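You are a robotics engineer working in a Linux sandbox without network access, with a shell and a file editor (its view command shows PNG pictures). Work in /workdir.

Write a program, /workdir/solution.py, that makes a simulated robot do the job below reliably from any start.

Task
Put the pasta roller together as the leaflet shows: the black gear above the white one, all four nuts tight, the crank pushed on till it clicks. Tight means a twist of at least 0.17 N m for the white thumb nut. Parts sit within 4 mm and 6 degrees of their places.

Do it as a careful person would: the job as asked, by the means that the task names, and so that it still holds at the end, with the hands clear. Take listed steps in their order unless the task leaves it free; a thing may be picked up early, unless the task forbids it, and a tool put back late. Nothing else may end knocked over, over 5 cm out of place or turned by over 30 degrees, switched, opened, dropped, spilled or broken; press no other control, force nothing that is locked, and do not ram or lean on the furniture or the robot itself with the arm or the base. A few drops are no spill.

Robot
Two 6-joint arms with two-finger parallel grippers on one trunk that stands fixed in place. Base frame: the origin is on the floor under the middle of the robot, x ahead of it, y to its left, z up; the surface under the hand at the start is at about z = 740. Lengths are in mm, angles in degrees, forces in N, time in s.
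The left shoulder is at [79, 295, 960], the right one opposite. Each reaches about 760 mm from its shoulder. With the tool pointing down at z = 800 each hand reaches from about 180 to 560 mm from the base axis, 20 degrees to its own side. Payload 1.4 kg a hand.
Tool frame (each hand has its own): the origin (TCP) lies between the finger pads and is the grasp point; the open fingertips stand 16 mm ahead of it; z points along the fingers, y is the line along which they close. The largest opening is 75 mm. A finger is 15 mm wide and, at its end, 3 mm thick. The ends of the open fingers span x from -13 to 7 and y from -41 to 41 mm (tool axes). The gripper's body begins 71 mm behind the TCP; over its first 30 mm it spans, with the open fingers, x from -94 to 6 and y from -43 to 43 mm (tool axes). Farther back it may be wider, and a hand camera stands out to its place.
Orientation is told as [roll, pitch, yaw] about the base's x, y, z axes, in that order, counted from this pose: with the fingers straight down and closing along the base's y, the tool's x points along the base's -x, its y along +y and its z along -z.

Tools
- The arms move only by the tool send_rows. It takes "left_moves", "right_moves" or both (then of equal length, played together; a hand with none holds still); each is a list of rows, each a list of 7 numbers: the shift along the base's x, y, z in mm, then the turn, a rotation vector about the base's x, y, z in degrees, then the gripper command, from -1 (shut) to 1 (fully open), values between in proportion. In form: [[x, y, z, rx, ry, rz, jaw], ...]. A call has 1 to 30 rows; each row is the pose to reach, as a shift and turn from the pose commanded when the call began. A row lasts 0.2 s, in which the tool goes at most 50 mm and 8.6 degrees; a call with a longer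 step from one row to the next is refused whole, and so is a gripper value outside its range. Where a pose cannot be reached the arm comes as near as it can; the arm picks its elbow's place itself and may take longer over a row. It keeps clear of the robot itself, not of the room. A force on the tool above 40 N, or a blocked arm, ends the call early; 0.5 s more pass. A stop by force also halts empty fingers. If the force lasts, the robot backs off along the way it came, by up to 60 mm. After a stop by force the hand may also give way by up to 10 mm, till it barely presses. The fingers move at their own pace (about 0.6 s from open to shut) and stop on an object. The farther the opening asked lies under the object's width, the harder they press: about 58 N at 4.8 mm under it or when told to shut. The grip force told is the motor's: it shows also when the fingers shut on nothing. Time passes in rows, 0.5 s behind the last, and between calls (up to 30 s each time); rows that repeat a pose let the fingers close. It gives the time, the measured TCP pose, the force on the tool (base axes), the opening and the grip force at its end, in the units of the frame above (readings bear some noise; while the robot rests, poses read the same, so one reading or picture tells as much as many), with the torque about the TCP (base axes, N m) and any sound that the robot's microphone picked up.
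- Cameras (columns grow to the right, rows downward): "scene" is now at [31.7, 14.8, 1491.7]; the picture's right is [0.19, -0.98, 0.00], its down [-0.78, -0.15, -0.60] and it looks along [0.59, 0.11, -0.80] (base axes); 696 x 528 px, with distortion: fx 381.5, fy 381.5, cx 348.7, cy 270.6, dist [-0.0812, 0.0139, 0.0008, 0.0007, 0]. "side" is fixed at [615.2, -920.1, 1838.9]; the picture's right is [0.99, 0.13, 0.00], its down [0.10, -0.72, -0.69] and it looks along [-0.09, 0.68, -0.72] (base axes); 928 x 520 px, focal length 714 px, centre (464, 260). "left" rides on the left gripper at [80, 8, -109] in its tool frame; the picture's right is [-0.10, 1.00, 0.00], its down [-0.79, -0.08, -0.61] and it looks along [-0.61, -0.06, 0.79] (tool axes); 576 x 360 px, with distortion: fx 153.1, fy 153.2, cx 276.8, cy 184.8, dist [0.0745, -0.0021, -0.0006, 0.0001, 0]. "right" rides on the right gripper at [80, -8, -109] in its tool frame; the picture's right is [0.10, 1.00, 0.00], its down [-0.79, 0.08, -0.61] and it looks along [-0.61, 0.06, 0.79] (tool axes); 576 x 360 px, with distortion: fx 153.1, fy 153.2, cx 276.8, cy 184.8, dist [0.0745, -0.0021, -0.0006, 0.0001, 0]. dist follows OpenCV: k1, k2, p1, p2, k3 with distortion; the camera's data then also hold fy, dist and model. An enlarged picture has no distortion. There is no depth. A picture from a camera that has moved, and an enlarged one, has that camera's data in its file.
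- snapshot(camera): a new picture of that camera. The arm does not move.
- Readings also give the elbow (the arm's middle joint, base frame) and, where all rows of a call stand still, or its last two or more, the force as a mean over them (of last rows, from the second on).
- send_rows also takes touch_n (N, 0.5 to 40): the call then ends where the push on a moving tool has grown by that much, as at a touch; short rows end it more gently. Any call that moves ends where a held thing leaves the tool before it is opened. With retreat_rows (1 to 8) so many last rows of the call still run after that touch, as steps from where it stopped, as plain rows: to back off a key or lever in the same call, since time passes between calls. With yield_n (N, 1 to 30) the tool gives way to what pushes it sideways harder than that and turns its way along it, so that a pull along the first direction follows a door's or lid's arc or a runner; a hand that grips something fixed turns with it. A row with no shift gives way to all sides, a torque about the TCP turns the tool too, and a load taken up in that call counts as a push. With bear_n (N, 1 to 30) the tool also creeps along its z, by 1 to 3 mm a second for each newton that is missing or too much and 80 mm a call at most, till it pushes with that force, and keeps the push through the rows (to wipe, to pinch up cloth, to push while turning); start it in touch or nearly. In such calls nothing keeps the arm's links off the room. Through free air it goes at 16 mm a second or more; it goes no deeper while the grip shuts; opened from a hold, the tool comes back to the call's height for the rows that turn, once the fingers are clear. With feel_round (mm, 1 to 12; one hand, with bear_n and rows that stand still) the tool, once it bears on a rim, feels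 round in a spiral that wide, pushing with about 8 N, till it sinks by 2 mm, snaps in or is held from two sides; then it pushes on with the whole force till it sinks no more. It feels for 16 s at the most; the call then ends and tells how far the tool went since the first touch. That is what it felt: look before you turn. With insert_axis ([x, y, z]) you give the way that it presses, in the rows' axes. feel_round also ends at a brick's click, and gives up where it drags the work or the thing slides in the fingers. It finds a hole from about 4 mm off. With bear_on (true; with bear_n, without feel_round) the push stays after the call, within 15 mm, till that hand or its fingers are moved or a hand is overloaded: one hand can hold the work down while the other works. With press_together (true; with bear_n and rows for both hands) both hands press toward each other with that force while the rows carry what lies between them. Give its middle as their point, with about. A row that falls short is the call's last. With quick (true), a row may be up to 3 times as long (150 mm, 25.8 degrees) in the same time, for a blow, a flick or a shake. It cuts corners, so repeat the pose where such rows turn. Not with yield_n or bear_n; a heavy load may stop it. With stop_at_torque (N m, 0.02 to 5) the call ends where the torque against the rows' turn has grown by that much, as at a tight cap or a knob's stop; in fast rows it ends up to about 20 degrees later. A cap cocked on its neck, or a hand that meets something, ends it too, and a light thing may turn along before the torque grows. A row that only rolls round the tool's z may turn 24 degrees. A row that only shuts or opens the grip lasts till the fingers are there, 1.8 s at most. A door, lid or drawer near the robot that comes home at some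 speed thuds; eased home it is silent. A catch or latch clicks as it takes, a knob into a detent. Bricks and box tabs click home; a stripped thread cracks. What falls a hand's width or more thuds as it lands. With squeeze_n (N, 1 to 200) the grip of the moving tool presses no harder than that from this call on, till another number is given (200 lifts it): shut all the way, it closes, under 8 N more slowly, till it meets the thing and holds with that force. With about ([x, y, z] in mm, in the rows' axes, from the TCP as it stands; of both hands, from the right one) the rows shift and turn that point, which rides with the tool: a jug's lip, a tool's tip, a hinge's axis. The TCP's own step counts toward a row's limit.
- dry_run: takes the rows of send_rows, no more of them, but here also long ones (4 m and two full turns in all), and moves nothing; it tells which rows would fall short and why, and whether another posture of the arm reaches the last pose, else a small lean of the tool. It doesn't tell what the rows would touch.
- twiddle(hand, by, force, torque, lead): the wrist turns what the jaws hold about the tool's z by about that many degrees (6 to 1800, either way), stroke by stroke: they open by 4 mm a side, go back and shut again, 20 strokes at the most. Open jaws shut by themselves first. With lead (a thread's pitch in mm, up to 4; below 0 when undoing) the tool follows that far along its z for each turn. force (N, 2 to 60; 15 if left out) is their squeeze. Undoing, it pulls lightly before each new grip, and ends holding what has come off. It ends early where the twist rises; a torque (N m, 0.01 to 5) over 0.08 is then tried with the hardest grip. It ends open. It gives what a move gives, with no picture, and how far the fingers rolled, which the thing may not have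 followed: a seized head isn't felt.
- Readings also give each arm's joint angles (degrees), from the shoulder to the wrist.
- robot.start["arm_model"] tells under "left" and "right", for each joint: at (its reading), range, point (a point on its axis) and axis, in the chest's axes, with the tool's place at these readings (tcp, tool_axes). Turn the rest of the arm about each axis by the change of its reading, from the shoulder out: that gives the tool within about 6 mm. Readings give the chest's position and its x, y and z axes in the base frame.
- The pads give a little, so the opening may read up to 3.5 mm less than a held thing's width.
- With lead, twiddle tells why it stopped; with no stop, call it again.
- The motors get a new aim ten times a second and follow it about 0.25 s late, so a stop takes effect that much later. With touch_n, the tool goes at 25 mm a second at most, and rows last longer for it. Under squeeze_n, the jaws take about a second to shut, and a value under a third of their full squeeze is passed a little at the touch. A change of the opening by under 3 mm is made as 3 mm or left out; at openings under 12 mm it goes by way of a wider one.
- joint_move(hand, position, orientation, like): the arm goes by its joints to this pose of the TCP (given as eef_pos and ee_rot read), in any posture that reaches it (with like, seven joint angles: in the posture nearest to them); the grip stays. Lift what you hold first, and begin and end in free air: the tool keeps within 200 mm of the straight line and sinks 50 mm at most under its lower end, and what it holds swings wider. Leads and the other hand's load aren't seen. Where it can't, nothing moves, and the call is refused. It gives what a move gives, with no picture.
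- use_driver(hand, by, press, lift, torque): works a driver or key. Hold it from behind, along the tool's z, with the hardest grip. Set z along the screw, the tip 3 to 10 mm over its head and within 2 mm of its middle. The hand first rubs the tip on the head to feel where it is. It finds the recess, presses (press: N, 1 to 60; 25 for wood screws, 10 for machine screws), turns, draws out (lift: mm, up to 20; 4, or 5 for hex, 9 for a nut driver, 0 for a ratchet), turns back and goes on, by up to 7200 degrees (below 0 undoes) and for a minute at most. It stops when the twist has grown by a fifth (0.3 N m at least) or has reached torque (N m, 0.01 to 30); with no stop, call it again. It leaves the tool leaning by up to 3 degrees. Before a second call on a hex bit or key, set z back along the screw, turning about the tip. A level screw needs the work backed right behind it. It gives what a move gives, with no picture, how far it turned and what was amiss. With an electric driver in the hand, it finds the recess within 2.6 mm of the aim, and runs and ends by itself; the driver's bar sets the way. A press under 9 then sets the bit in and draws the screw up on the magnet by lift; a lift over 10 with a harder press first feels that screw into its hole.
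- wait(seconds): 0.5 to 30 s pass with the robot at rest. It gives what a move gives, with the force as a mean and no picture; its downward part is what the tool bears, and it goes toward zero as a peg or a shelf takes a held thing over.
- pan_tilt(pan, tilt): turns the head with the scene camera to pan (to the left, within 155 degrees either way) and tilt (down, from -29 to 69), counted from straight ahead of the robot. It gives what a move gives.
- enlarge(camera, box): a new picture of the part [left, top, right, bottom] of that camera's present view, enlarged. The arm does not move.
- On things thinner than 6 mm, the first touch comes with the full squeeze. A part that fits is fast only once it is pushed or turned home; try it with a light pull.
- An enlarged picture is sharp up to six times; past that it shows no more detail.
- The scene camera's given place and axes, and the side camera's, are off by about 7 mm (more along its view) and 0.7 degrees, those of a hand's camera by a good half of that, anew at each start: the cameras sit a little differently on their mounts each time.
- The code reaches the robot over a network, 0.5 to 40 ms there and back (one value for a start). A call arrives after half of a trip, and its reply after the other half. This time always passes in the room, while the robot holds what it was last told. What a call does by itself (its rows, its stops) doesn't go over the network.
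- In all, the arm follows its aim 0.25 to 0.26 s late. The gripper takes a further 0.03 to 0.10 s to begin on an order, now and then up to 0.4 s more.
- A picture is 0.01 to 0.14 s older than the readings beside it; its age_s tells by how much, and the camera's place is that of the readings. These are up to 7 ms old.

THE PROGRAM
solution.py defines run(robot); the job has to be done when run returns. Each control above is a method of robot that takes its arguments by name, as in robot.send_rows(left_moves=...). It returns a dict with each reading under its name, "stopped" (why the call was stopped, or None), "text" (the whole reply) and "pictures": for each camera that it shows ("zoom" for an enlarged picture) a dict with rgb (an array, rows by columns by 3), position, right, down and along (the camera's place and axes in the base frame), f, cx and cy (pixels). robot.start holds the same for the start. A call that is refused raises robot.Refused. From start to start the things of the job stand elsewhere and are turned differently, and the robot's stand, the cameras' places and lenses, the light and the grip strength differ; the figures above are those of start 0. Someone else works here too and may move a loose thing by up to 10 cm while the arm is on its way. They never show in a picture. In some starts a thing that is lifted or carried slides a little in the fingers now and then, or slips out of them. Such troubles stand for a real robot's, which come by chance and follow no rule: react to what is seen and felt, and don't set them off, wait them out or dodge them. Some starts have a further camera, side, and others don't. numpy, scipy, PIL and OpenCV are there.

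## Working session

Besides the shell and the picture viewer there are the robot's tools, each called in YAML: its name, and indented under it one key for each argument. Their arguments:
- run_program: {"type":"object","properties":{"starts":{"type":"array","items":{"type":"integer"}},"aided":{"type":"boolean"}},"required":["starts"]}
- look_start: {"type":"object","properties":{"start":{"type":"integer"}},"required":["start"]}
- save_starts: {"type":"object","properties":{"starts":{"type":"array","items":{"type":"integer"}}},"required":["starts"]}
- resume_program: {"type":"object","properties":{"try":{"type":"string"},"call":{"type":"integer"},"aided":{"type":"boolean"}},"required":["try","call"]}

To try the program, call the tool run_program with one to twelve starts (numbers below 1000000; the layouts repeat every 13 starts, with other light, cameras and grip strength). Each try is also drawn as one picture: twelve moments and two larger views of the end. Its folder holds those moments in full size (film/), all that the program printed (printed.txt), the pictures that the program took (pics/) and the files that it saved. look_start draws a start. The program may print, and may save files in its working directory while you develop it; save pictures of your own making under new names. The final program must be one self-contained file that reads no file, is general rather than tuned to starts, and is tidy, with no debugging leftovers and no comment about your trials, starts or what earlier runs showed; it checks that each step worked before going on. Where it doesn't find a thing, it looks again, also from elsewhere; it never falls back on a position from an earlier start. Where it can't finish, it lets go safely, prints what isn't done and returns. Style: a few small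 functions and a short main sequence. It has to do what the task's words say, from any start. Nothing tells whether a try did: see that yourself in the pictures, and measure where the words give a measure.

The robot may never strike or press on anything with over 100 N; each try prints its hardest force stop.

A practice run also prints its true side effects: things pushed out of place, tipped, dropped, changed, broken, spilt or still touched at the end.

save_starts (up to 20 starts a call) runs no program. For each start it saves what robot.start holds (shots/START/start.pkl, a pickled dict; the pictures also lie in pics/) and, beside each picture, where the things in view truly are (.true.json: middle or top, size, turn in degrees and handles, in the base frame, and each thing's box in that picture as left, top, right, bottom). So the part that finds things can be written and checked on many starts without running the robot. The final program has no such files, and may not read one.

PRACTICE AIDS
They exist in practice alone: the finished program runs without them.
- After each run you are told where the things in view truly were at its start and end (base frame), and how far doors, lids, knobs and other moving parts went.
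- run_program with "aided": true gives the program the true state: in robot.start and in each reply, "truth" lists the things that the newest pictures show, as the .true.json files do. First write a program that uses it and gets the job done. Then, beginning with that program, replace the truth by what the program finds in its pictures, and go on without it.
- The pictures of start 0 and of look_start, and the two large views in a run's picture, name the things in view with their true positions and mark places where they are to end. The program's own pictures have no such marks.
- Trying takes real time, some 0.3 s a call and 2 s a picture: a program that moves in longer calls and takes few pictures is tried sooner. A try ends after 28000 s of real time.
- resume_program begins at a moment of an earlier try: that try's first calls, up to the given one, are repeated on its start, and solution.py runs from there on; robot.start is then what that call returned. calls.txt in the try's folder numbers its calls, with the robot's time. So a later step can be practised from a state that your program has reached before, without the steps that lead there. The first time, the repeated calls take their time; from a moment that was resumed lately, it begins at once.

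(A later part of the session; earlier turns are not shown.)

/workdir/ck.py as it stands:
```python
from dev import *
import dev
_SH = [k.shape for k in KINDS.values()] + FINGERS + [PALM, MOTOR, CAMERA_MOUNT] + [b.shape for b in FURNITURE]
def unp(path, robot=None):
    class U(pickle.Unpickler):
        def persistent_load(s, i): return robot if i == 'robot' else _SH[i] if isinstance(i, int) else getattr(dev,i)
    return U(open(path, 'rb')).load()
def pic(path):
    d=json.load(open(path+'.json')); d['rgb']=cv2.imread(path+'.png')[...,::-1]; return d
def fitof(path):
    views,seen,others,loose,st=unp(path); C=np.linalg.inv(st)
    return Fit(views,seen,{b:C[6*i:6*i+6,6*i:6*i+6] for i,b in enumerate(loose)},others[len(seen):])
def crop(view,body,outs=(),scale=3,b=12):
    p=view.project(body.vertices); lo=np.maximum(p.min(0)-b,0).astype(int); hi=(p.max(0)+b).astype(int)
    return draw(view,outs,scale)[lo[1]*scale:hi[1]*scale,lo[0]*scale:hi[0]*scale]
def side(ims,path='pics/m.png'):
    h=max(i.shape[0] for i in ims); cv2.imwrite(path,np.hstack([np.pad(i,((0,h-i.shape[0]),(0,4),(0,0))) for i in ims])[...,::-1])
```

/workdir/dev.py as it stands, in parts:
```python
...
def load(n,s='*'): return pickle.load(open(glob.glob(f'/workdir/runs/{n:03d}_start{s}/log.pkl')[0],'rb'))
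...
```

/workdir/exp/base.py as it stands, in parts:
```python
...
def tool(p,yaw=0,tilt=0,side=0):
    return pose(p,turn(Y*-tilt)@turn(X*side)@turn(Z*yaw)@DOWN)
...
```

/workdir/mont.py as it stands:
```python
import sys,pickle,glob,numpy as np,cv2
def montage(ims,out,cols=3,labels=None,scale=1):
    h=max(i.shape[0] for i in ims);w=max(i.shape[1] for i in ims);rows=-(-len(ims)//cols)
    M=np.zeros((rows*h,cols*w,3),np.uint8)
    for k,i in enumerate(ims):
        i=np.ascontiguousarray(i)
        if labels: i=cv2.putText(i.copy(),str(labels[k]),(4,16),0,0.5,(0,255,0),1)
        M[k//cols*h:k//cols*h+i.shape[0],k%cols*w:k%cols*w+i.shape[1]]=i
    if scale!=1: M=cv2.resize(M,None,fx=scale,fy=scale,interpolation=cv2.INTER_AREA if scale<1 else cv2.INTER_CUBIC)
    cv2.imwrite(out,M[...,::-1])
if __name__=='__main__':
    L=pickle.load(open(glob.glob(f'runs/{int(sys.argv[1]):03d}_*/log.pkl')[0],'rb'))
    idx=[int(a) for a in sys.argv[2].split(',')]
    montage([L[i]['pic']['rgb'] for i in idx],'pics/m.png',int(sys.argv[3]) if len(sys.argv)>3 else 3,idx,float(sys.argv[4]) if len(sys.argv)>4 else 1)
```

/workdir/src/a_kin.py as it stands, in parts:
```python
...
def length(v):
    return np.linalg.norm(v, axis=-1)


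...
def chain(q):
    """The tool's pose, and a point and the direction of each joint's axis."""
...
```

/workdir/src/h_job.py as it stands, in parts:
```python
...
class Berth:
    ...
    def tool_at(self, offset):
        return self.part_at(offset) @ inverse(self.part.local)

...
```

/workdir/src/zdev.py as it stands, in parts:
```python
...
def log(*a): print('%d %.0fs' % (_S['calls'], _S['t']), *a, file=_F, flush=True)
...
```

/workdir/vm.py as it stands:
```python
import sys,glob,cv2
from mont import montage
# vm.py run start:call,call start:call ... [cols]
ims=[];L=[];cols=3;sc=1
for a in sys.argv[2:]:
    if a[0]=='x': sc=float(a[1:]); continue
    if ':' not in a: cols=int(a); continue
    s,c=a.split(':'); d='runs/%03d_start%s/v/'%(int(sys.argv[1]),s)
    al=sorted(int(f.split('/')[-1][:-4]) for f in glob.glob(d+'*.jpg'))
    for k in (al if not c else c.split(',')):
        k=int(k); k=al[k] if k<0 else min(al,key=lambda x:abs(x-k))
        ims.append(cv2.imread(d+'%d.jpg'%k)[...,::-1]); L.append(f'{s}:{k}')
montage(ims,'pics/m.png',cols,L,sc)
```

```bash
cd /workdir && python - <<'E'
from dev import *
def tau(m):
    q=m[8]; tool,pts,ax=chain(q); J=np.c_[np.cross(ax,tool[:3,3]-pts)/1000,ax]
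    return -J@m[9]
for s in (2,3,11):
  M=pickle.load(open(f'runs/015_start{s}/mov.pkl','rb')); n=0
  for m in M:
    if m[6]!='frame' or n>3: continue
    d=m[5]-m[8]; n+=1
    print(m[0][0],length(m[7]).round(),'d',d.round(1),'tau',tau(m).round(1),'dq',(m[3]-m[2][-1]).round(0),'W',m[9].round(1),'dev',length((chain(m[5])[0]-chain(m[8])[0])[:3,3]).round(0))
E
./lg 15 2 33 124 'TEXT.*far: .$|grip|fit|go|SETB' | sed -e 's/cost.*//' | cut -c1-170
```

```text
r 26.0 d [ 5.5  0.8  3.6 17.1 18.  -0. ] tau [7.1 1.3 4.7 2.8 2.8 0.2] dq [ 0.  0.  1. -5. -0.  2.] W [22.5  2.2 -0.7 -0.8  0.4 -0.3] dev 137.0
r 32.0 d [ 5.9  0.9  7.7 17.1 19.   0.3] tau [7.8 4.7 7.5 4.  3.3 0.4] dq [ 1.  1. -1. -1.  1.  1.] W [25.8  1.8  6.1 -1.  -0.2 -0.1] dev 145.0
l 32.0 d [ -4.3   1.7   7.9  20.8 -17.1   6.6] tau [-5.3  5.   8.3  4.2 -3.1  0.7] dq [-0.  0. -0. -4. -2. -5.] W [22.4  7.3  8.3  0.3 -0.4 -0.3] dev 157.0
l 32.0 d [ -4.1   1.8   7.4  19.1 -16.9   4.3] tau [-5.3  4.8  8.3  3.9 -3.1  0.5] dq [-0.  0.  0. -2. -2. -3.] W [23.   6.4  8.9  0.6 -0.1 -0.1] dev 146.0
l 32.0 d [ -4.7   1.7   9.2  19.6 -17.6   7.6] tau [-5.3  7.   9.1  3.8 -3.1  0.8] dq [ 0.  1. -1. -2.  0. -6.] W [21.6 10.  14.8  0.2 -0.6 -0.4] dev 156.0
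l 32.0 d [ -4.4   1.9   8.8  18.2 -15.9   4.6] tau [-5.3  5.5  9.4  4.2 -3.   0.4] dq [ 0.  1. -1. -0. -1. -4.] W [26.2  7.1 10.5  0.6  0.2 -0.2] dev 146.0
r 32.0 d [ 8.3 -1.2  9.1 12.  22.  -6. ] tau [8.6 3.6 5.7 3.  3.7 0. ] dq [-1.  2. -4.  1.  2.  5.] W [24.4 -1.9  5.2 -0.8 -0.1 -0.3] dev 153.0
r 32.0 d [ 7.7 -0.4  8.1 13.3 20.8 -4.6] tau [8.2 1.  3.7 2.7 3.4 0.1] dq [-0.  2. -3.  1.  2.  4.] W [21.8 -3.1 -1.1 -0.4 -0.  -0.4] dev 148.0
l 26.0 d [ -7.1   0.9   2.   10.1 -22.5   4.7] tau [-11.3   4.9   3.9   1.5  -4.9   0.8] dq [-0. -1.  1. -3. -0.  0.] W [20.3 17.7  9.7 -0.2 -0.8  0.3] dev 129.0
r 32.0 d [ 7.5 -1.2  9.6 11.9 21.6 -4. ] tau [8.4 5.  6.1 2.7 3.4 0.3] dq [-0.  3. -4.  2.  1.  4.] W [22.8 -4.5  9.1 -0.6 -0.3 -0.3] dev 147.0
l 32.0 d [ -4.7   1.    9.9  18.9 -15.4   6.6] tau [-4.9  5.3  8.8  3.7 -2.9  0.5] dq [ 1.  1. -2. -1. -1. -6.] W [24.   5.8 10.9  0.7  0.2 -0.2] dev 154.0
l 32.0 d [ -4.3   0.6  11.   18.8 -13.6   5.9] tau [-4.6  5.3  9.   3.9 -2.6  0.3] dq [ 1.  2. -3.  0. -1. -6.] W [24.2  4.3 10.4  0.7  0.2 -0.1] dev 156.0
33 46s CK 1
33 46s STEP 1
33 46s plan frame [534 107 808] 'right' 16 [80. -27. 66] [0  0.5  -0.87] 'q' [34. 58. 60. 31. -4. -13] 'to' [422. 89. 740] [51. 38. 95. 33. -25. -67] 
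46 68s plan frame [442 94 808] 'left' 16 [-80. -27. 78] [0. 0. -1] 'q' [-20. 41. 85. 48. 1. -3] 'to' [365. 91. 740] [-25. 20. 120. 35. 1. 33] 
53 84s TEXT send_rows stopped in row 18 left hand: the arm was blocked; the commanded pose is now the measured one
59 90s plan frame [402 96 809] 'right' 16 [80. -27. 78] [0. 0. -1] 'q' [40. 54. 64. 61. 3. -35] 'to' [357. 82. 740] [44. 40. 89. 50. 3. -54] 
66 105s TEXT send_rows right hand out of reach approached as far as the arm can: row 14 row 14: the arm would meet the robot's body; short by 4.0 mm and 1.0 degrees
72 111s plan frame [370 88 809] 'left' 16 [-80. -27. 78] [0. 0. -1] 'q' [-25. 27. 110. 38. 1. 13] 'to' [343. 86. 740] [-28. 20. 120. 34. 1. 27] 
79 125s TEXT send_rows left hand out of reach approached as far as the arm can: row 10 row 10: the arm would meet the robot's body; short by 6.0 mm and 2.0 degrees
85 132s plan frame [361 87 809] 'left' 16 [-80. -27. 78] [0. 0. -1] 'q' [-26. 24. 114. 37. 1. 20] 'to' [346. 86. 740] [-27. 20. 120. 35. 1. 27] 
91 141s TEXT send_rows left hand out of reach approached as far as the arm can: row 7 row 7: the arm would meet the robot's body; short by 4.0 mm and 1.0 degrees
97 148s plan frame [356 87 809] 'right' 16 [80. -27. 78] [0. 0. -1] 'q' [43. 42. 85. 52. 3. -45] 'to' [344. 84. 740] [45. 39. 90. 49. 3. -50] 
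104 160s TEXT send_rows right hand out of reach approached as far as the arm can: row 5 row 5: the arm would meet the robot's body; short by 3.0 mm and 1.0 degrees
110 166s plan frame [352 84 808] 'left' 16 [-80. -27. 78] [0. 0. -1] 'q' [-27. 22. 117. 36. 1. 22] 'to' [343. 85. 740] [-28. 20. 120. 34. 1. 26] 
118 182s TEXT send_rows left hand out of reach approached as far as the arm can: row 6 row 6: the arm would meet the robot's body; short by 4.0 mm and 1.0 degrees
124 188s CK 2
124 188s STEP 2
124 188s plan tray [594 -127 758] 'right' 46 [-20  1.01 24.63] [-0  -0.1  -0.99] 'q' [11. 68. 46. 58. 2. -103] 'to' [310. -210. 740] [23. 30. 121. 31. 8. 35] 
```

```bash
cd /workdir && ./lg 15 7 630 672 'TEXT.*far: .$|fit|grip' | cut -c1-130 | tail -14; ./lg 15 7 755 790 'TEXT.*far: .$|fit|grip' | cut -c1-170; grep -h "left the tool" runs/015_start*/log.txt | grep TEXT | sed 's/.*stopped in row [0-9]* //' | sort | uniq -c
```

```text
641 990s go l 12 [373 166 886] err [-0.9 1.1 0.5] w 34.6 F [2 -1 -0] M -0.04
645 996s go l 14 [372 164 886] err [1.3 -0.5 -0.7] w 22.7 F [7 -3 1] M 0.03
648 1000s go l 12 [372 166 886] err [-0.7 -0.2 -0.8] w 34.6 F [4 -1 -1] M -0.06
650 1004s go l 14 [372 164 886] err [0.6 -1.2 -1.4] w 22.7 F [1 0 1] M 0.09
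653 1009s go l 12 [372 166 886] err [-0.9 0.9 -0.5] w 34.6 F [0 0 -0] M -0.03
655 1014s go l 14 [372 164 886] err [0.8 -1.3 -1.2] w 22.7 F [3 1 1] M 0.09
658 1018s go l 12 [372 166 886] err [-0.7 1.3 0.2] w 34.6 F [4 -2 -0] M -0.05
662 1024s go l 14 [371 165 886] err [1.1 -1.3 -0.9] w 22.7 F [6 -2 2] M 0.03
665 1028s go l 12 [372 167 886] err [-1.1 0.7 -0.5] w 34.6 F [3 -1 -1] M -0.07
667 1032s go l 14 [372 165 886] err [-0.2 -3.2 -0.8] w 22.9 F [7 -4 3] M 0.68
672 1037s go l 4 [371 162 910] err [-0.5 -0.6 0.9] w 34.9 F [-0 0 -2] M -0.01
672 1037s CK 14
672 1037s STEP 14
672 1037s plan nut [500 -161 756] 'right' 23.5 [0  0  21.5] [0. 0. -1] 'q' [24. 55. 73. 51. -0. 68] 'to' [290. -100. 740] [35. 25.
755 1178s go l 14 [322 168 885] err [0.6 -1.6 0.2] w 22.1 F [3 -2 3] M 0.05
758 1183s go l 12 [322 170 885] err [0.3 0.3 0.1] w 35.1 F [3 -1 1] M -0.03
762 1188s go l 14 [322 168 886] err [0.5 -1.6 -1.3] w 22.1 F [3 -1 3] M 0.04
765 1193s go l 12 [322 170 886] err [0.1 -0.3 0.7] w 35.1 F [2 -1 -0] M -0.04
767 1198s TEXT send_rows stopped in row 14 left hand: the held thing left the tool; the commanded pose is now the measured one
767 1198s SETBACK stopped in row 14 left hand: the held thing left the tool; the commanded pose is now the measured one
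771 1205s go l 20 [221 449 1009] err [-0.1 -1.5 -0.1] w 10.1 F [0 -1 -2] M -0.03
774 1208s go r 5 [222 -451 1009] err [-0.6 -0.4 -0.2] w 29.8 F [-1 1 -1] M -0.01
778 1213s go l 13 [323 169 915] err [-0.5 0.8 -0.4] w 35.1 F [0 1 2] M -0.01
781 1216s go l 7 [323 169 886] err [-1.6 0.1 -0.6] w 35.1 F [0 -0 2] M 0.04
785 1220s TEXT send_rows stopped in row 8 left hand: the held thing left the tool; the commanded pose is now the measured one
785 1220s SETBACK stopped in row 8 left hand: the held thing left the tool; the commanded pose is now the measured one
789 1226s go l 13 [221 449 1009] err [0.4 0.3 0.7] w 10.1 F [2 1 0] M -0.04
     12 (left hand): the held thing left the tool; the commanded pose is now the measured one
     24 (right hand): the held thing left the tool; the commanded pose is now the measured one
```

```bash
cd /workdir && ./lg 15 2 185 274 'TEXT.*far: .$|grip' | sed -e 's/cost.*//' | cut -c1-150 | head -50; python vm.py 15 2:33,189,205,230,252,268 3:265,283,302 3
```

```text
185 296s go r 4 [349 50 804] err [0.6 -0.5 0.3] w 52.1 F [1 1 -2] M 0.02
185 296s CK 3
185 296s STEP 3
185 296s plan feed table [575 472 785] 'left' 50 [0. 0. 78] [-0. 0. -1] 'q' [15. 61. 46. 67. 0. -111] 'to' [410. 86. 754] [-38. 39. 86. 49. 0. -55] 
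186 301s go r 18 [210 -449 1011] err [1.7 -0.5 2.3] w 52.1 F [3 -1 3] M 0.04
187 304s go l 15 [575 472 856] err [2.8 11.1 7.9] w 74.5 F [-11 -2 0] M 0.06
189 305s fit left feed table f299 score 0.30/0.66 [1.69 -8.11 1.11 -0.42 -0.41 0.23] [0.12 5.09 -0.01 -0 -0 -0.52]
189 305s SETBACK the feed table does not show where it was
192 311s go l 15 [222 451 1010] err [0.9 -0.8 2.9] w 74.5 F [3 1 2] M 0.0
195 314s go r 4 [210 -449 1011] err [0.5 -0.3 1] w 52.1 F [3 -1 1] M -0.06
202 314s found feed table [577 471 785 0 -0 87]
202 314s plan feed table [577 471 785] 'left' 50 [0. 0. 78] [-0. 0. -1] 'q' [15. 62. 45. 67. 0. -111] 'to' [411. 84. 754] [-38. 39. 86. 49. 0. -55] 
203 323s go l 15 [577 471 856] err [2.3 11.6 11.4] w 74.5 F [-10 -1 1] M 0.05
205 324s fit left feed table f301 score 0.22/0.63 [1.15 -8.85 2.03 -0.51 -0.62 0.08] [-3.71 6.7 -0 -0 -0 -0.59]
205 324s SETBACK the feed table does not show where it was
208 330s go l 15 [222 451 1010] err [0.6 -0.6 2.8] w 74.5 F [3 2 3] M -0.02
211 333s go r 3 [210 -449 1011] err [-0.1 -0.4 0.5] w 52.1 F [2 -0 1] M -0.01
218 333s found feed table [586 466 785 0 -0 83]
218 333s plan feed table [586 466 785] 'left' 50 [0. 0. 78] [-0. 0. -1] 'q' [14. 64. 41. 69. 0. -114] 'to' [411. 84. 754] [-38. 39. 86. 49. 0. -55] 
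219 342s go l 16 [586 466 856] err [20.1 13.4 21.7] w 74.5 F [-12 -3 3] M 0.03
221 343s fit left feed table f302 score 0.08/0.33 [-2.74 -6.68 -1.4 0.49 1.48 0.45] [-1.17 5.58 0 -0 0 -0.78]
221 343s SETBACK the feed table does not show where it was
224 349s go l 18 [222 451 1010] err [1.2 0.5 2.5] w 74.5 F [2 2 3] M 0.0
227 352s go r 3 [210 -449 1011] err [-0.4 -0.4 0.2] w 52.1 F [-0 -1 0] M -0.01
227 352s CK 4
227 352s STEP 4
227 352s plan feed table [586 466 785] 'left' 50 [0. 0. 78] [-0. 0. -1] 'q' [14. 64. 41. 69. 0. -114] 'to' [291. 84. 754] [-51. 23. 112. 39. 0. -42] 
228 356s go l 16 [586 466 856] err [4.8 13 13.6] w 74.5 F [-11 -1 1] M 0.05
230 357s fit left feed table f302 score 0.11/0.29 [-1.77 -9.69 -0.53 0.29 0.1 -0.21] [-0.33 7.36 -0 -0 -0 -0.99]
230 357s SETBACK the feed table does not show where it was
233 363s go l 16 [222 451 1010] err [-0.5 -0.7 2.2] w 74.5 F [3 1 2] M 0.01
236 366s go r 3 [210 -449 1011] err [0.1 0.4 -1] w 52.1 F [-1 1 -1] M 0.05
243 366s found feed table [617 451 785 0 -0 78]
244 400s go l 14 [696 433 791] err [23.8 2.1 30.3] w 67.6 F [-0 0 5] M -0.01
246 401s fit left feed table f271 score 0.82/0.53 [-1.16 0.84 0.05 0.03 -0.22 -0.05] [0.72 -2.2 0.01 -0 0 1.74]
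247 404s go l 9 [717 432 766] err [18.7 0.8 31.6] w 67.3 F [-7 -3 6] M 0.02
248 406s go l 9 [714 432 762] err [21.8 1.1 31.8] w 67.3 F [0 -1 6] M 0.03
249 409s go l 9 [711 431 759] err [23.8 3.5 33.9] w 67.3 F [-4 -2 6] M 0.08
250 412s go l 12 [717 432 784] err [12.8 2.1 9.8] w 67.6 F [-7 -1 3] M -0.09
252 413s fit left feed table f172 score 0.26/0.26 [0.93 -7.11 -0.01 0 0 -2.23]
252 413s fit left feed table f172 score 0.33/0.24 [2.05 -0.26 1.53 -0.14 -0.28 0.06] [1.78 9.14 -0 0 -0 4.62]
252 413s SETBACK the feed table does not show where it was
255 418s go l 15 [221 450 1010] err [2.9 0.7 4.5] w 67.6 F [4 2 2] M -0.03
258 421s go r 3 [210 -449 1011] err [0.8 0.8 -0.9] w 52.1 F [1 -0 -1] M 0.06
265 421s found feed table [639 444 785 0 -0 79] [471 -71 785 -0 0 -0]
265 421s plan feed table [471 -71 785] 'right' 50 [-25. 0. 66] [-0. 0. -1] 'q' [27. 54. 64. 61. 3. -29] 'to' [291. 84. 754] [59. 47. 75. 56. 3. 29] 
266 430s go r 12 [446 -71 854] err [-0.5 -1.7 -4.3] w 73.7 F [-6 -4 -1] M 0.05
268 431s fit right feed table f317 score 0.18/0.65 [-0.48 -0.9 0.39 -0.18 -0.21 -0.02] [-2 -0.59 -0 -0 -0 -0.87]
268 431s SETBACK the feed table does not show where it was
271 434s go l 4 [221 450 1010] err [-0.1 0.9 1.6] w 67.6 F [2 1 1] M 0.03
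```

View /workdir/pics/m.png

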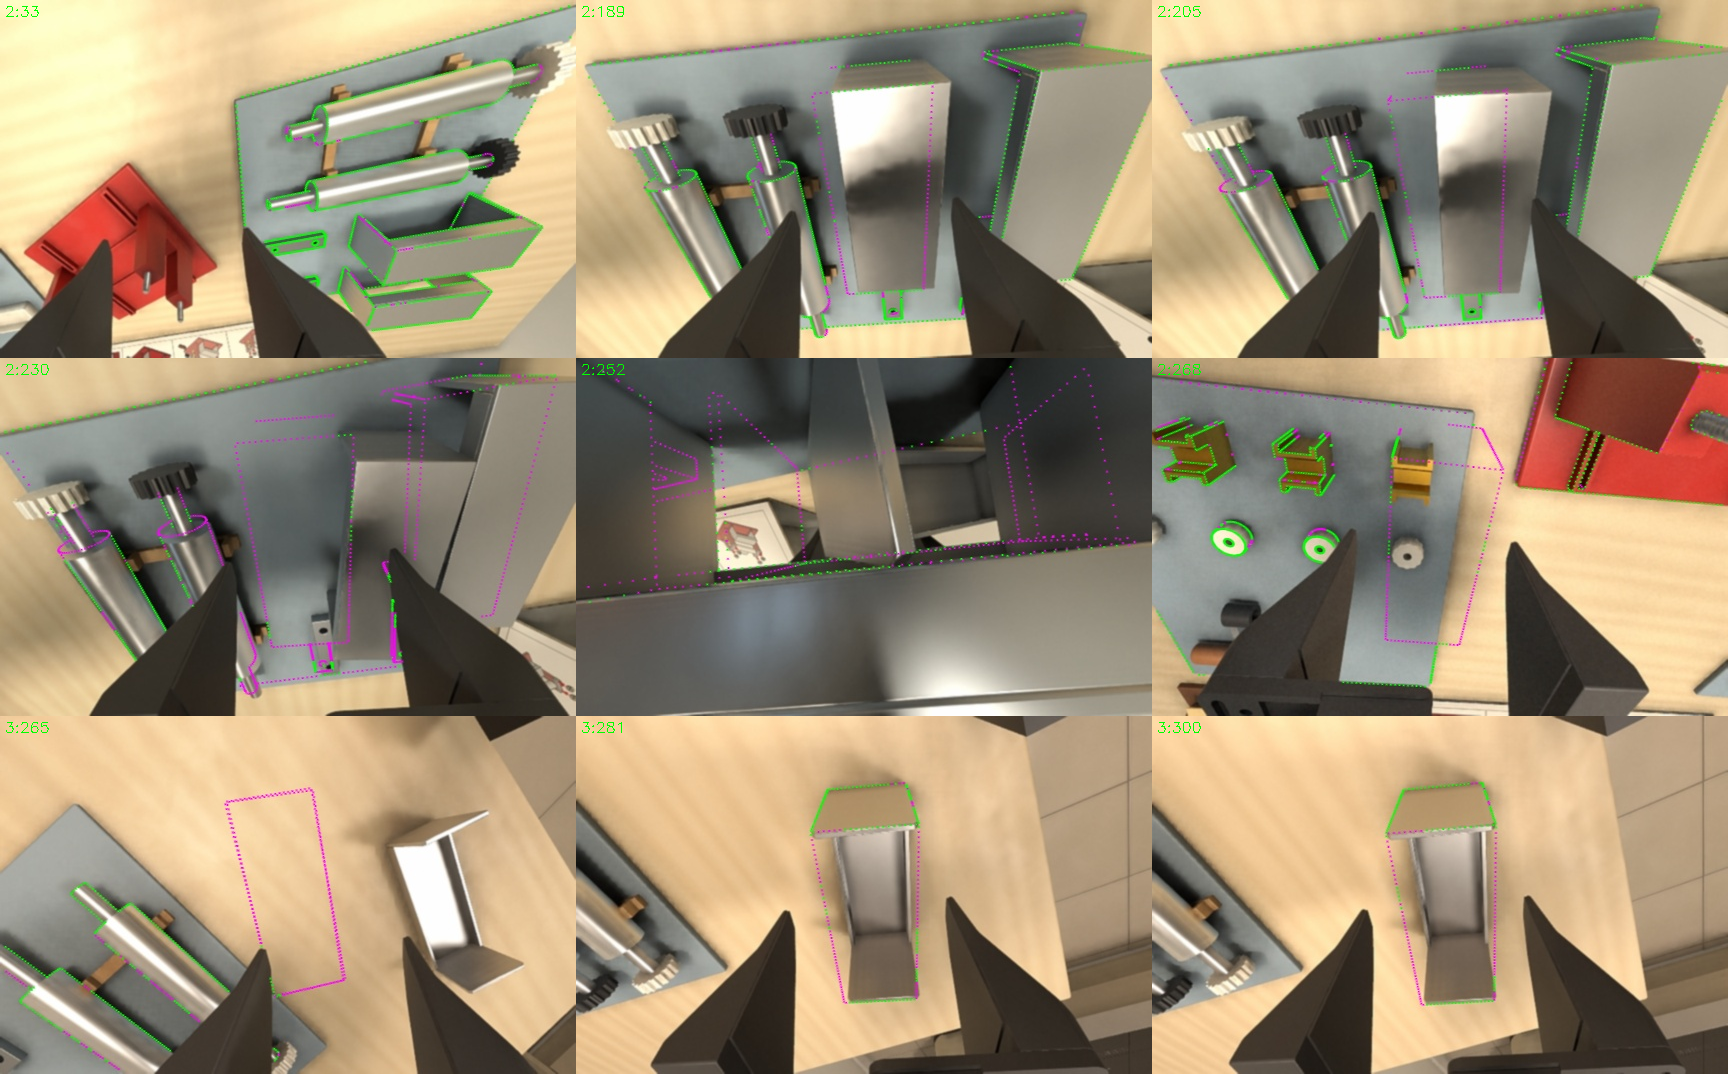

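```bash
cd /workdir && DQ='&' ./lg 15 2 187 228 'TEXT.*far: .$|grip|fit|SETB|plan|found|go r|1010' | cut -c1-150; echo; DQ='&' ./lg 15 3 253 265 'TEXT.*far: .$' | cut -c1-190; python - <<'E'
from ck import *
job,_=unp('runs/015_start2/ck3.pkl'); a=job.arms[0]
for m in pickle.load(open('runs/015_start2/mov.pkl','rb')):
    if m[0]=='left' and abs(m[2][-1][5]+111)<2:
        for q in m[2]: print(q.round(0),a.tool_at(q)[:3,3].round(0))
        print(m[5]); break
E
```

```text
187 304s go l 15 [575 472 856] err [2.8 11.1 7.9] dq [0.59 -0.04 -1.36 -0.17 1.56 0.53] w 74.5 F [-11 -2 0] M 0.06
203 323s go l 15 [577 471 856] err [2.3 11.6 11.4] dq [0.54 -0.49 -1.23 -0.04 1.9 0.52] w 74.5 F [-10 -1 1] M 0.05
219 342s go l 16 [586 466 856] err [20.1 13.4 21.7] dq [0.26 -1.78 -0.34 -4.63 1.91 0.87] w 74.5 F [-12 -3 3] M 0.03
227 352s CK 4
227 352s STEP 4
228 356s go l 16 [586 466 856] err [4.8 13 13.6] dq [0.57 -2.61 2.61 -3.35 2.02 0.8] w 74.5 F [-11 -1 1] M 0.05

253 390s go l 4 [407 123 856] err [-0.5 -0.4 -0.6] dq [-0.09 -0.03 0.2 -0.25 0.03 0.23] w 56.7 F [-0 -2 -1] M 0.04
253 390s CK 4
253 390s STEP 4
253 390s plan feed table [671 436 785] 'left' 50 [-25. 0. 66] [0.29 -0.31 -0.9] 'q' [3. 72. 37. 50. 14. -103] 'to' [320. 400. 740] [26. 47. 87. 70. 5. 35] cost 80
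254 399s go l 14 [650 397 864] err [-1.8 2.6 -5] dq [0.27 0.22 0.54 -0.27 -0.04 -0.23] w 73.8 F [1 -1 1] M 0.01
256 400s fit left feed table f294 score 0.77/0.77 [0.37 -0.77 1.07 -0.24 -0.14 0.15] [0.57 -0.3 0 -0 0 -0.32]
257 403s go l 10 [669 411 814] err [1.8 -0.1 -0.4] dq [-0 0.69 -1.26 0.44 -0.05 -0.19] w 73.8 F [0 -0 -1] M 0.02
258 404s grip l 0 51.8 55.0
259 410s TEXT send_rows left hand out of reach approached as far as the arm can: row 24 row 24: joint 4 at its end 1 is at the shoulder; short by 4.0 mm and 3.0 degrees
259 410s go l 30 [332 422 819] err [9 6.2 85.1] dq [-0.64 -6.73 -10 14.35 0.27 -4.27] w 51.8 F [5 2 -1] M -0.05
260 411s TEXT send_rows left hand out of reach approached as far as the arm can: row 1 row 1: joint 4 at its end 1 is at the shoulder; short by 38.0 mm and 2.0 degrees
260 411s go l 23 [332 422 803] err [8.8 5.8 101.8] dq [-0.7 -8.81 -10.54 16.9 0.24 -4.01] w 51.8 F [-1 -1 -1] M -0.08
261 411s TEXT send_rows left hand out of reach approached as far as the arm can: row 1 row 1: joint 4 at its end 1 is at the shoulder; short by 35.0 mm and 2.0 degrees
263 413s TEXT send_rows left hand out of reach approached as far as the arm can: row 1 row 1: joint 4 at its end 1 is at the shoulder; short by 7.0 mm and 1.0 degrees
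263 413s go l 6 [394 447 931] err [-57.1 -20 -20.7] dq [0.87 -3.34 15.11 -0.54 0.25 -0.56] w 58.6 F [4 0 -1] M -0.05
265 414s fit left feed table f352 score 0.05/0.05 [-0.25 -1.43 -0 0 -0 -0.69]
265 414s fit left feed table f352 score 0.04/0.52 [-1.26 -1.22 -2.82 -0.16 -0.52 0.21] [-3.27 1.71 -0 0 -0 -1.35]
265 414s SETBACK the feed table does not show where it was
[ 45.  -2. 100.  82.  -0.  -1.] [ 221.  451. 1011.]
[44.  0. 98. 82. -0. -5.] [ 230.  458. 1011.]
[ 42.   5.  93.  81.  -0. -12.] [ 250.  472. 1008.]
[ 39.  11.  88.  80.  -0. -22.] [ 277.  488. 1002.]
[ 36.  16.  83.  80.   0. -32.] [307. 501. 993.]
[ 34.  22.  77.  79.   0. -42.] [339. 512. 983.]
[ 31.  27.  72.  78.   0. -52.] [373. 519. 970.]
[ 28.  33.  66.  77.   0. -62.] [408. 522. 954.]
[ 25.  39.  61.  76.   0. -72.] [444. 520. 937.]
[ 23.  44.  56.  75.   0. -82.] [480. 515. 919.]
[ 20.  50.  50.  75.   0. -92.] [515. 504. 898.]
[  17.   56.   45.   74.    0. -102.] [548. 489. 876.]
[  15.   59.   41.   73.    0. -108.] [568. 477. 862.]
[  15.   61.   40.   73.    0. -111.] [575. 472. 856.]
[  15.   61.   40.   73.    0. -111.] [575. 472. 856.]
[  14.22   62.07   39.83   72.74    0.82 -111.24]
```

```bash
cd /workdir && python - <<'E'
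import pickle
d=pickle.load(open('shots/0/start.pkl','rb'))
m=d['arm_model']['left']
print([j['range'] for j in (m['joints'] if 'joints' in m else m)])
E
grep -h "out of reach" runs/01[2-5]_start*/log.txt | grep -v "robot's body" | sed 's/.*row [0-9]*: //' | sort | uniq -c; ./lg 15 7 250 285 'TEXT.*far: .$|grip|go' | sed -e 's/cost.*//' | cut -c1-130 | awk '/fit right tray/{n++; if(n%2==0) next} {print}' | head -48; python vm.py 15 7:257,265,273,350 11:205,213 3 x1.1
```

```text
      1 joint 4 at its end (1 is at the shoulder); short by 35.0 mm and 2.0 degrees)
      1 joint 4 at its end (1 is at the shoulder); short by 38.0 mm and 2.0 degrees)
      1 joint 4 at its end (1 is at the shoulder); short by 4.0 mm and 3.0 degrees)
      1 joint 4 at its end (1 is at the shoulder); short by 7.0 mm and 1.0 degrees)
252 382s fit right tray f368 score 0.76/0.76 [0.26 0.31 -0.99 -0.23 -0.06 0.2] [1.55 0.16 -0 0 -0 -0]
257 392s fit right frame f354 score 0.74/0.74 [-0.68 1.19 0.42 -0.12 0.29 -0.13] [0.34 0.26 0 0 0 -0.18]
257 392s fit right tray f354 score 0.81/0.81 [-1.86 -0.05 0.77 0.19 -0.99 -0.38]
257 392s GAP [-1.19 -3.86 10.17] [-0.14 -0.12 -0.18]
258 394s GAP [2.64 -1.31 2.25] [-0.25 -0.39 0.18]
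259 395s GAP [1.02 0.18 3.4] [-0.08 -0.15 -0.16]
260 396s GAP [-1.3 0.34 0.61] [0.14 0.32 -0.07]
261 398s GAP [-0.29 0.73 0.1] [0.32 0.59 -0.18]
262 399s GAP [-0.48 -1.47 -0.26] [-0.09 0.37 0.11]
263 401s GAP [0.16 4.05 -0.03] [0.49 0.12 0.87]
264 403s GAP [-2 -1.02 0.47] [0.03 0.39 -0]
266 404s fit right frame f354 score 0.69/0.69 [0.13 -0.97 -0.45 0.19 0.05 0.01] [-0.09 -0.72 -0 -0 0 -0]
266 404s fit right tray f354 score 0.76/0.76 [-1.31 0.12 0.08 0.03 -1.13 0.27]
266 404s GAP [-1.99 0.62 0.47] [0.29 0.56 0.24]
267 406s GAP [0.02 0.96 -0.74] [0.38 0.77 -0.04]
268 408s GAP [-1.85 -1.32 -0.67] [-0.3 0.65 -0.37]
269 410s GAP [0.29 2.32 -0.56] [0.08 -0.01 0.27]
270 411s GAP [-2.68 -1 -0.97] [-0.11 0.97 -0.38]
272 412s fit right frame f352 score 0.70/0.70 [-0.03 -0.14 -0.31 0.05 0.01 -0.02] [0.03 -0.14 -0 -0 0 -0.05]
272 412s fit right tray f352 score 0.78/0.78 [-1.28 -0.07 0.55 -0.09 -0.89 0.16]
272 412s GAP [-3.69 -0.65 0.3] [-0.13 -0.11 -0.15]
273 414s GAP [-0.36 1.51 1.89] [0.25 0.11 -0]
274 415s GAP [-0.82 1.15 0.46] [0.28 0.17 -0]
275 416s GAP [-0.76 -1.08 -0.7] [0.04 0.51 -0.03]
276 418s GAP [0.85 3.08 -0.62] [0.32 -0.06 0.49]
277 420s GAP [-4.01 -0.85 -1.55] [-0.46 0.74 -0.06]
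278 422s GAP [-0.17 2.09 -1.5] [0.22 0.44 -0.14]
280 423s fit right frame f354 score 0.71/0.71 [-1.11 1.17 0.35 -0.19 -0.26 -0.03] [1.21 1.17 0 0 -0 -0.04]
280 423s fit right tray f354 score 0.79/0.79 [-1.44 -0.06 0.54 -0.17 -0.19 0.12]
280 423s GAP [-3.13 -0.43 -1.61] [0.05 1.73 -0.1]
281 426s GAP [-2.15 -0.01 -1.78] [-0.15 1.03 0.4]
282 428s GAP [-1.9 0.04 -1.74] [-0.24 0.72 0.29]
283 430s GAP [-0.92 0.06 -2.33] [-0.23 0.62 0.05]
284 431s GAP [-0.53 -3.06 -2.68] [-0.31 0.7 -0.34]
285 433s GAP [-1.66 -0.64 -2.01] [-0.21 0.61 -0.22]Traceback (most recent call last):
  File "<stdin>", line 4, in <module>
TypeError: string indices must be integers, not 'str'
```

View /workdir/pics/m.png

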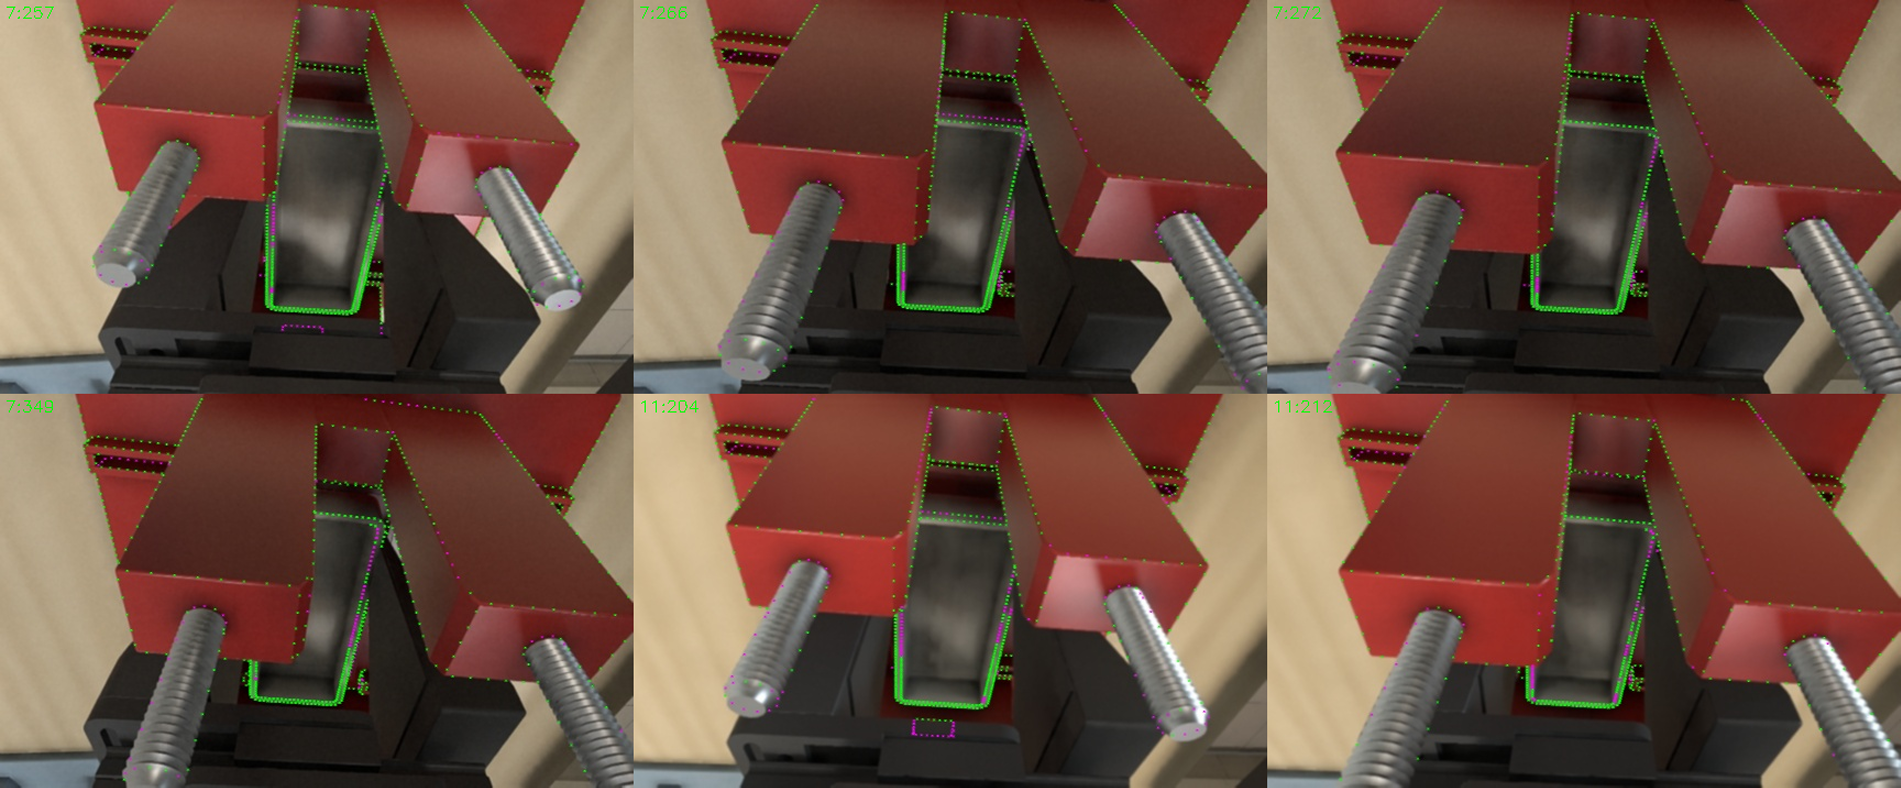

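```bash
cd /workdir && python - <<'E'
import pickle
d=pickle.load(open('shots/0/start.pkl','rb'))
print(d['arm_model']['left']['range'])
E
cat > gaps.py <<'E'
import sys,re
# gaps.py run start step[,step]: compact list of the gaps (L = after a look)
for st in sys.argv[2].split(','):
  step=None; out={}; prev=''
  for l in open('runs/%03d_start%s/log.txt'%(int(sys.argv[1]),st)):
    if 'STEP' in l: step=l.split()[-1]
    if step in sys.argv[3].split(','):
        if 'GAP' in l:
            v=[float(x) for x in re.findall(r'-?\d+\.\d*',l.split('GAP')[1])]
            out.setdefault(step,[]).append(('\n  L%s(%.1f %.1f %.1f|%.1f %.1f %.1f)'%(l.split()[0],*v)) if ' fit ' in prev else '%.1f %.1f %.1f;'%tuple(v[:3]))
        if 'SETBACK' in l: out.setdefault(step,[]).append('\n  !!'+l.split('SETBACK')[1].strip()[:40])
    if 'TEXT' not in l: prev=l
  for k,v in out.items(): print('start',st,'step',k,' '.join(v[:int(sys.argv[4]) if len(sys.argv)>4 else 40]))
E
python gaps.py 15 2 9; python gaps.py 15 3 5,8; python gaps.py 15 11 7,4 30;  python gaps.py 15 7 10
```

```text
[[-148.0, 173.0], [-88.0, 118.0], [0.0, 0.0], [2.0, 175.0], [-88.0, 88.0], [2.0, 178.0], [-118.0, 118.0]]
start 2 step 9 
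  L376(-0.1 -0.1 11.2|0.2 -0.1 -0.1) 0.5 -1.0 0.9; -0.7 -0.2 -3.5; -0.2 0.9 -35.9; 
  L381(0.5 -1.0 -36.2|-0.9 -0.2 -0.1)
start 3 step 5 
  L330(-1.0 -0.1 12.2|1.4 0.1 0.2) 0.5 1.2 5.2; 0.3 0.1 -2.1; -1.9 -1.1 -6.1; -0.1 -1.1 -68.9; 
  L336(-0.6 -3.7 -61.9|-0.9 0.5 0.2) 1.5 -4.7 -62.4; -0.7 -2.8 -62.3; 
  L340(0.2 -3.0 -63.2|1.0 0.2 0.1) -0.1 -1.5 7.2; 
  L343(-0.1 2.9 3.0|2.2 -0.6 -0.3) -0.8 -1.2 4.8; -0.1 0.9 -1.9; 0.2 -1.7 -6.8; -0.2 -0.2 -63.9; 
  L349(-0.1 -0.8 -62.1|-0.3 0.7 0.1) 2.4 -2.9 -65.1; 0.4 -1.1 -65.1; 
  L353(0.3 -0.8 -64.0|0.7 0.3 0.0) -1.2 -2.8 5.5; 
  L356(-1.5 -2.1 2.2|-1.6 -0.3 -0.4) 2.3 5.7 0.1; 1.5 4.5 -0.0; 0.5 3.5 0.0; 1.5 2.4 -0.1; 
  L362(1.3 4.8 0.2|2.0 -0.4 -0.1) -0.6 -1.2 4.1; 0.1 1.8 -2.5; 1.2 -0.3 -6.5; -0.2 1.2 -66.8; 
  L368(-0.4 0.2 -66.8|-0.2 0.6 0.1)
start 3 step 8 
  L428(-2.0 -0.1 12.0|1.0 0.7 0.5) 0.6 -0.2 3.3; 0.4 1.1 -3.1; -1.1 0.7 -35.1; 
  L433(-0.7 0.1 -35.7|0.9 0.6 0.5)
start 11 step 4 
  L330(0.4 -3.0 10.8|-0.5 0.2 -0.3) -1.7 -1.7 3.0; -1.9 -1.2 4.3; 0.6 0.5 4.1; -1.1 -0.8 -2.3; 1.5 -1.1 -7.6; 0.5 -0.5 -8.4; 
  L338(0.5 -0.0 -8.2|0.1 -0.0 0.1)
start 11 step 7 
  L383(1.4 -4.5 11.7|-0.4 0.2 -0.2) -0.1 -1.2 3.9; -0.8 -0.4 -3.0; -1.7 -0.8 -22.6; 
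  L388(-2.0 -0.3 -20.9|-0.2 0.9 0.1) 4.3 -2.4 -21.4; 2.3 -0.4 -21.1; 
  L392(2.3 -0.6 -20.9|0.0 1.2 -0.2) -0.6 -1.5 7.2; 
  L395(-1.0 -1.6 5.6|-0.1 1.3 -0.5) -0.4 -2.6 4.0; -0.3 -1.4 4.0; -0.5 -1.5 -3.7; -1.9 -0.9 -22.6; 
  L401(-2.5 -0.6 -21.6|-0.4 2.0 -0.2) 3.0 -2.8 -21.9; 1.1 -1.1 -21.7; 
  L405(1.7 -0.9 -21.5|0.1 2.0 -0.5) -1.2 -1.1 7.7; 
  L408(-0.9 -1.4 7.5|-0.1 -0.5 -0.1) -1.4 -0.8 4.6; -1.5 -1.4 -3.1; -2.0 -1.4 -21.9; 
  L413(-3.0 -0.7 -21.5|-0.3 1.7 -0.2) 3.1 -2.2 -22.1; 1.0 -0.5 -21.5; 
  L417(2.2 -0.9 -21.2|-0.0 1.1 -0.3) -0.8 -0.5 6.5; 
  L420(-0.5 -0.8 6.1|-0.1 0.3 -0.2) -0.2 -0.5 4.5;
start 7 step 10 
  L506(-0.9 -2.3 11.4|-0.7 -0.9 0.2) 0.8 0.6 4.9; 0.8 0.2 -3.7; 1.3 -0.4 -22.6; 
  L511(0.2 -0.4 -21.1|-0.3 1.5 -0.2) 2.9 -2.1 -22.4; 0.4 -0.1 -21.2; 
  L515(0.8 -0.2 -20.6|-0.0 2.1 -0.3) 0.1 -0.9 6.6; 
  L518(2.1 -0.6 4.0|-0.4 -2.0 0.1) 0.2 -0.0 4.2; 1.3 0.3 -1.9; -2.8 -3.6 -8.2; 
  L523(-1.6 -3.1 -8.2|-0.9 0.4 -0.1) 1.6 0.2 -23.4; 
  L526(-0.0 -0.6 -22.5|-0.6 0.6 -0.1)
```

```bash
cd /workdir && python gaps.py 15 3 17 36; python gaps.py 15 11 17 30; ./lg 15 3 1150 1185 'TEXT.*far: .$|fit|go' | cut -c1-60 | tail -5; python vm.py 15 3:336,349,1070,1085 11:990,1000 3 x1.1
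```

```text
start 3 step 17 
  L1068(1.8 1.8 13.8|-0.4 1.7 0.8) 1.8 -1.7 6.4; 1.9 -1.9 6.5; 2.0 -2.3 6.7; 2.9 -2.0 2.4; -0.8 -0.5 -1.6; -0.1 -1.4 -2.9; 0.1 -1.9 -2.2; 
  L1077(0.6 -1.7 -0.6|0.4 -0.9 -0.6) 7.1 -16.2 -8.1; 5.2 -14.1 -6.9; 
  L1081(6.7 -14.2 -7.0|-0.2 -1.3 -3.4) 2.1 -1.1 7.5; 
  L1084(1.8 -1.8 5.0|-0.5 -0.1 -0.4) 1.4 0.6 5.0; 2.0 -1.9 -0.8; -2.9 0.0 -3.5; -2.2 -1.4 -3.6; 
  L1090(-3.1 -0.6 -0.6|-0.1 -1.1 -0.7) -6.1 -18.1 -12.0; -7.1 -14.8 -9.4; 
  L1094(-6.5 -15.7 -11.4|-0.5 -0.2 -2.9) -0.1 -0.2 8.1; 
  L1097(0.5 -0.2 7.4|-0.1 0.2 0.1) 1.6 -1.7 6.9; 1.3 -1.7 7.0; 2.4 -1.8 7.0; 2.8 -1.4 -0.7; -6.0 -0.1 -3.9; 
  L1104(-5.8 0.4 -0.6|-0.5 0.5 0.1) -0.1 0.6 4.7; 2.1 -1.6 1.7; 0.3 -0.6 0.2; -0.0 0.1 -0.0; -2.4 -2.0 -0.4; -1.0 -2.2 -0.6;
start 11 step 17 
  L987(2.2 0.8 14.0|-0.4 2.0 0.4) 2.0 -1.7 5.6; 0.6 0.4 5.7; 1.4 -2.1 -0.0; -1.5 -1.4 -3.1; -1.3 -1.8 -2.8; 
  L994(-1.1 -0.9 -1.0|-0.1 -1.5 -0.9) -5.8 -18.1 -12.2; -6.2 -14.4 -10.6; 
  L998(-5.7 -15.0 -11.9|-0.3 0.4 -3.2) 0.2 1.1 6.6; 
  L1001(0.9 0.1 5.7|-0.1 0.2 0.2) 2.1 -2.5 6.6; 1.2 -1.3 6.9; 1.5 -0.5 -0.9; -3.5 -1.7 -3.7; 
  L1007(-2.9 -0.5 -1.0|-0.7 -0.2 -0.7) -0.9 -1.7 -1.4; -0.8 0.5 -1.3; 0.8 -7.1 -1.1; -1.4 -2.0 -1.5; 
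  L1013(-1.8 -1.8 -1.0|-0.8 0.4 -0.9) -1.0 -1.6 -0.8; 0.5 1.6 -1.0; -3.5 -5.9 -0.8; -0.6 -4.6 -1.1; 
  L1019(-0.7 -4.2 -1.2|-0.1 -0.4 -1.4) 1.0 0.7 5.1; 1.6 -2.2 1.8; -0.9 0.4 -0.5;
1177 1782s GAP [-0.21 0.15 -15.66] [-0.03 -0.12 -0.59]
1179 1783s GAP [-0.09 0.04 -15.2] [-0.04 -0.13 -0.57]
1180 1786s GAP [0.17 0.1 -16.11] [-0.05 -0.11 -0.45]
1182 1786s GAP [0.26 0.24 -15.42] [0.03 -0.15 -0.48]
1185 1791s CK 18
```

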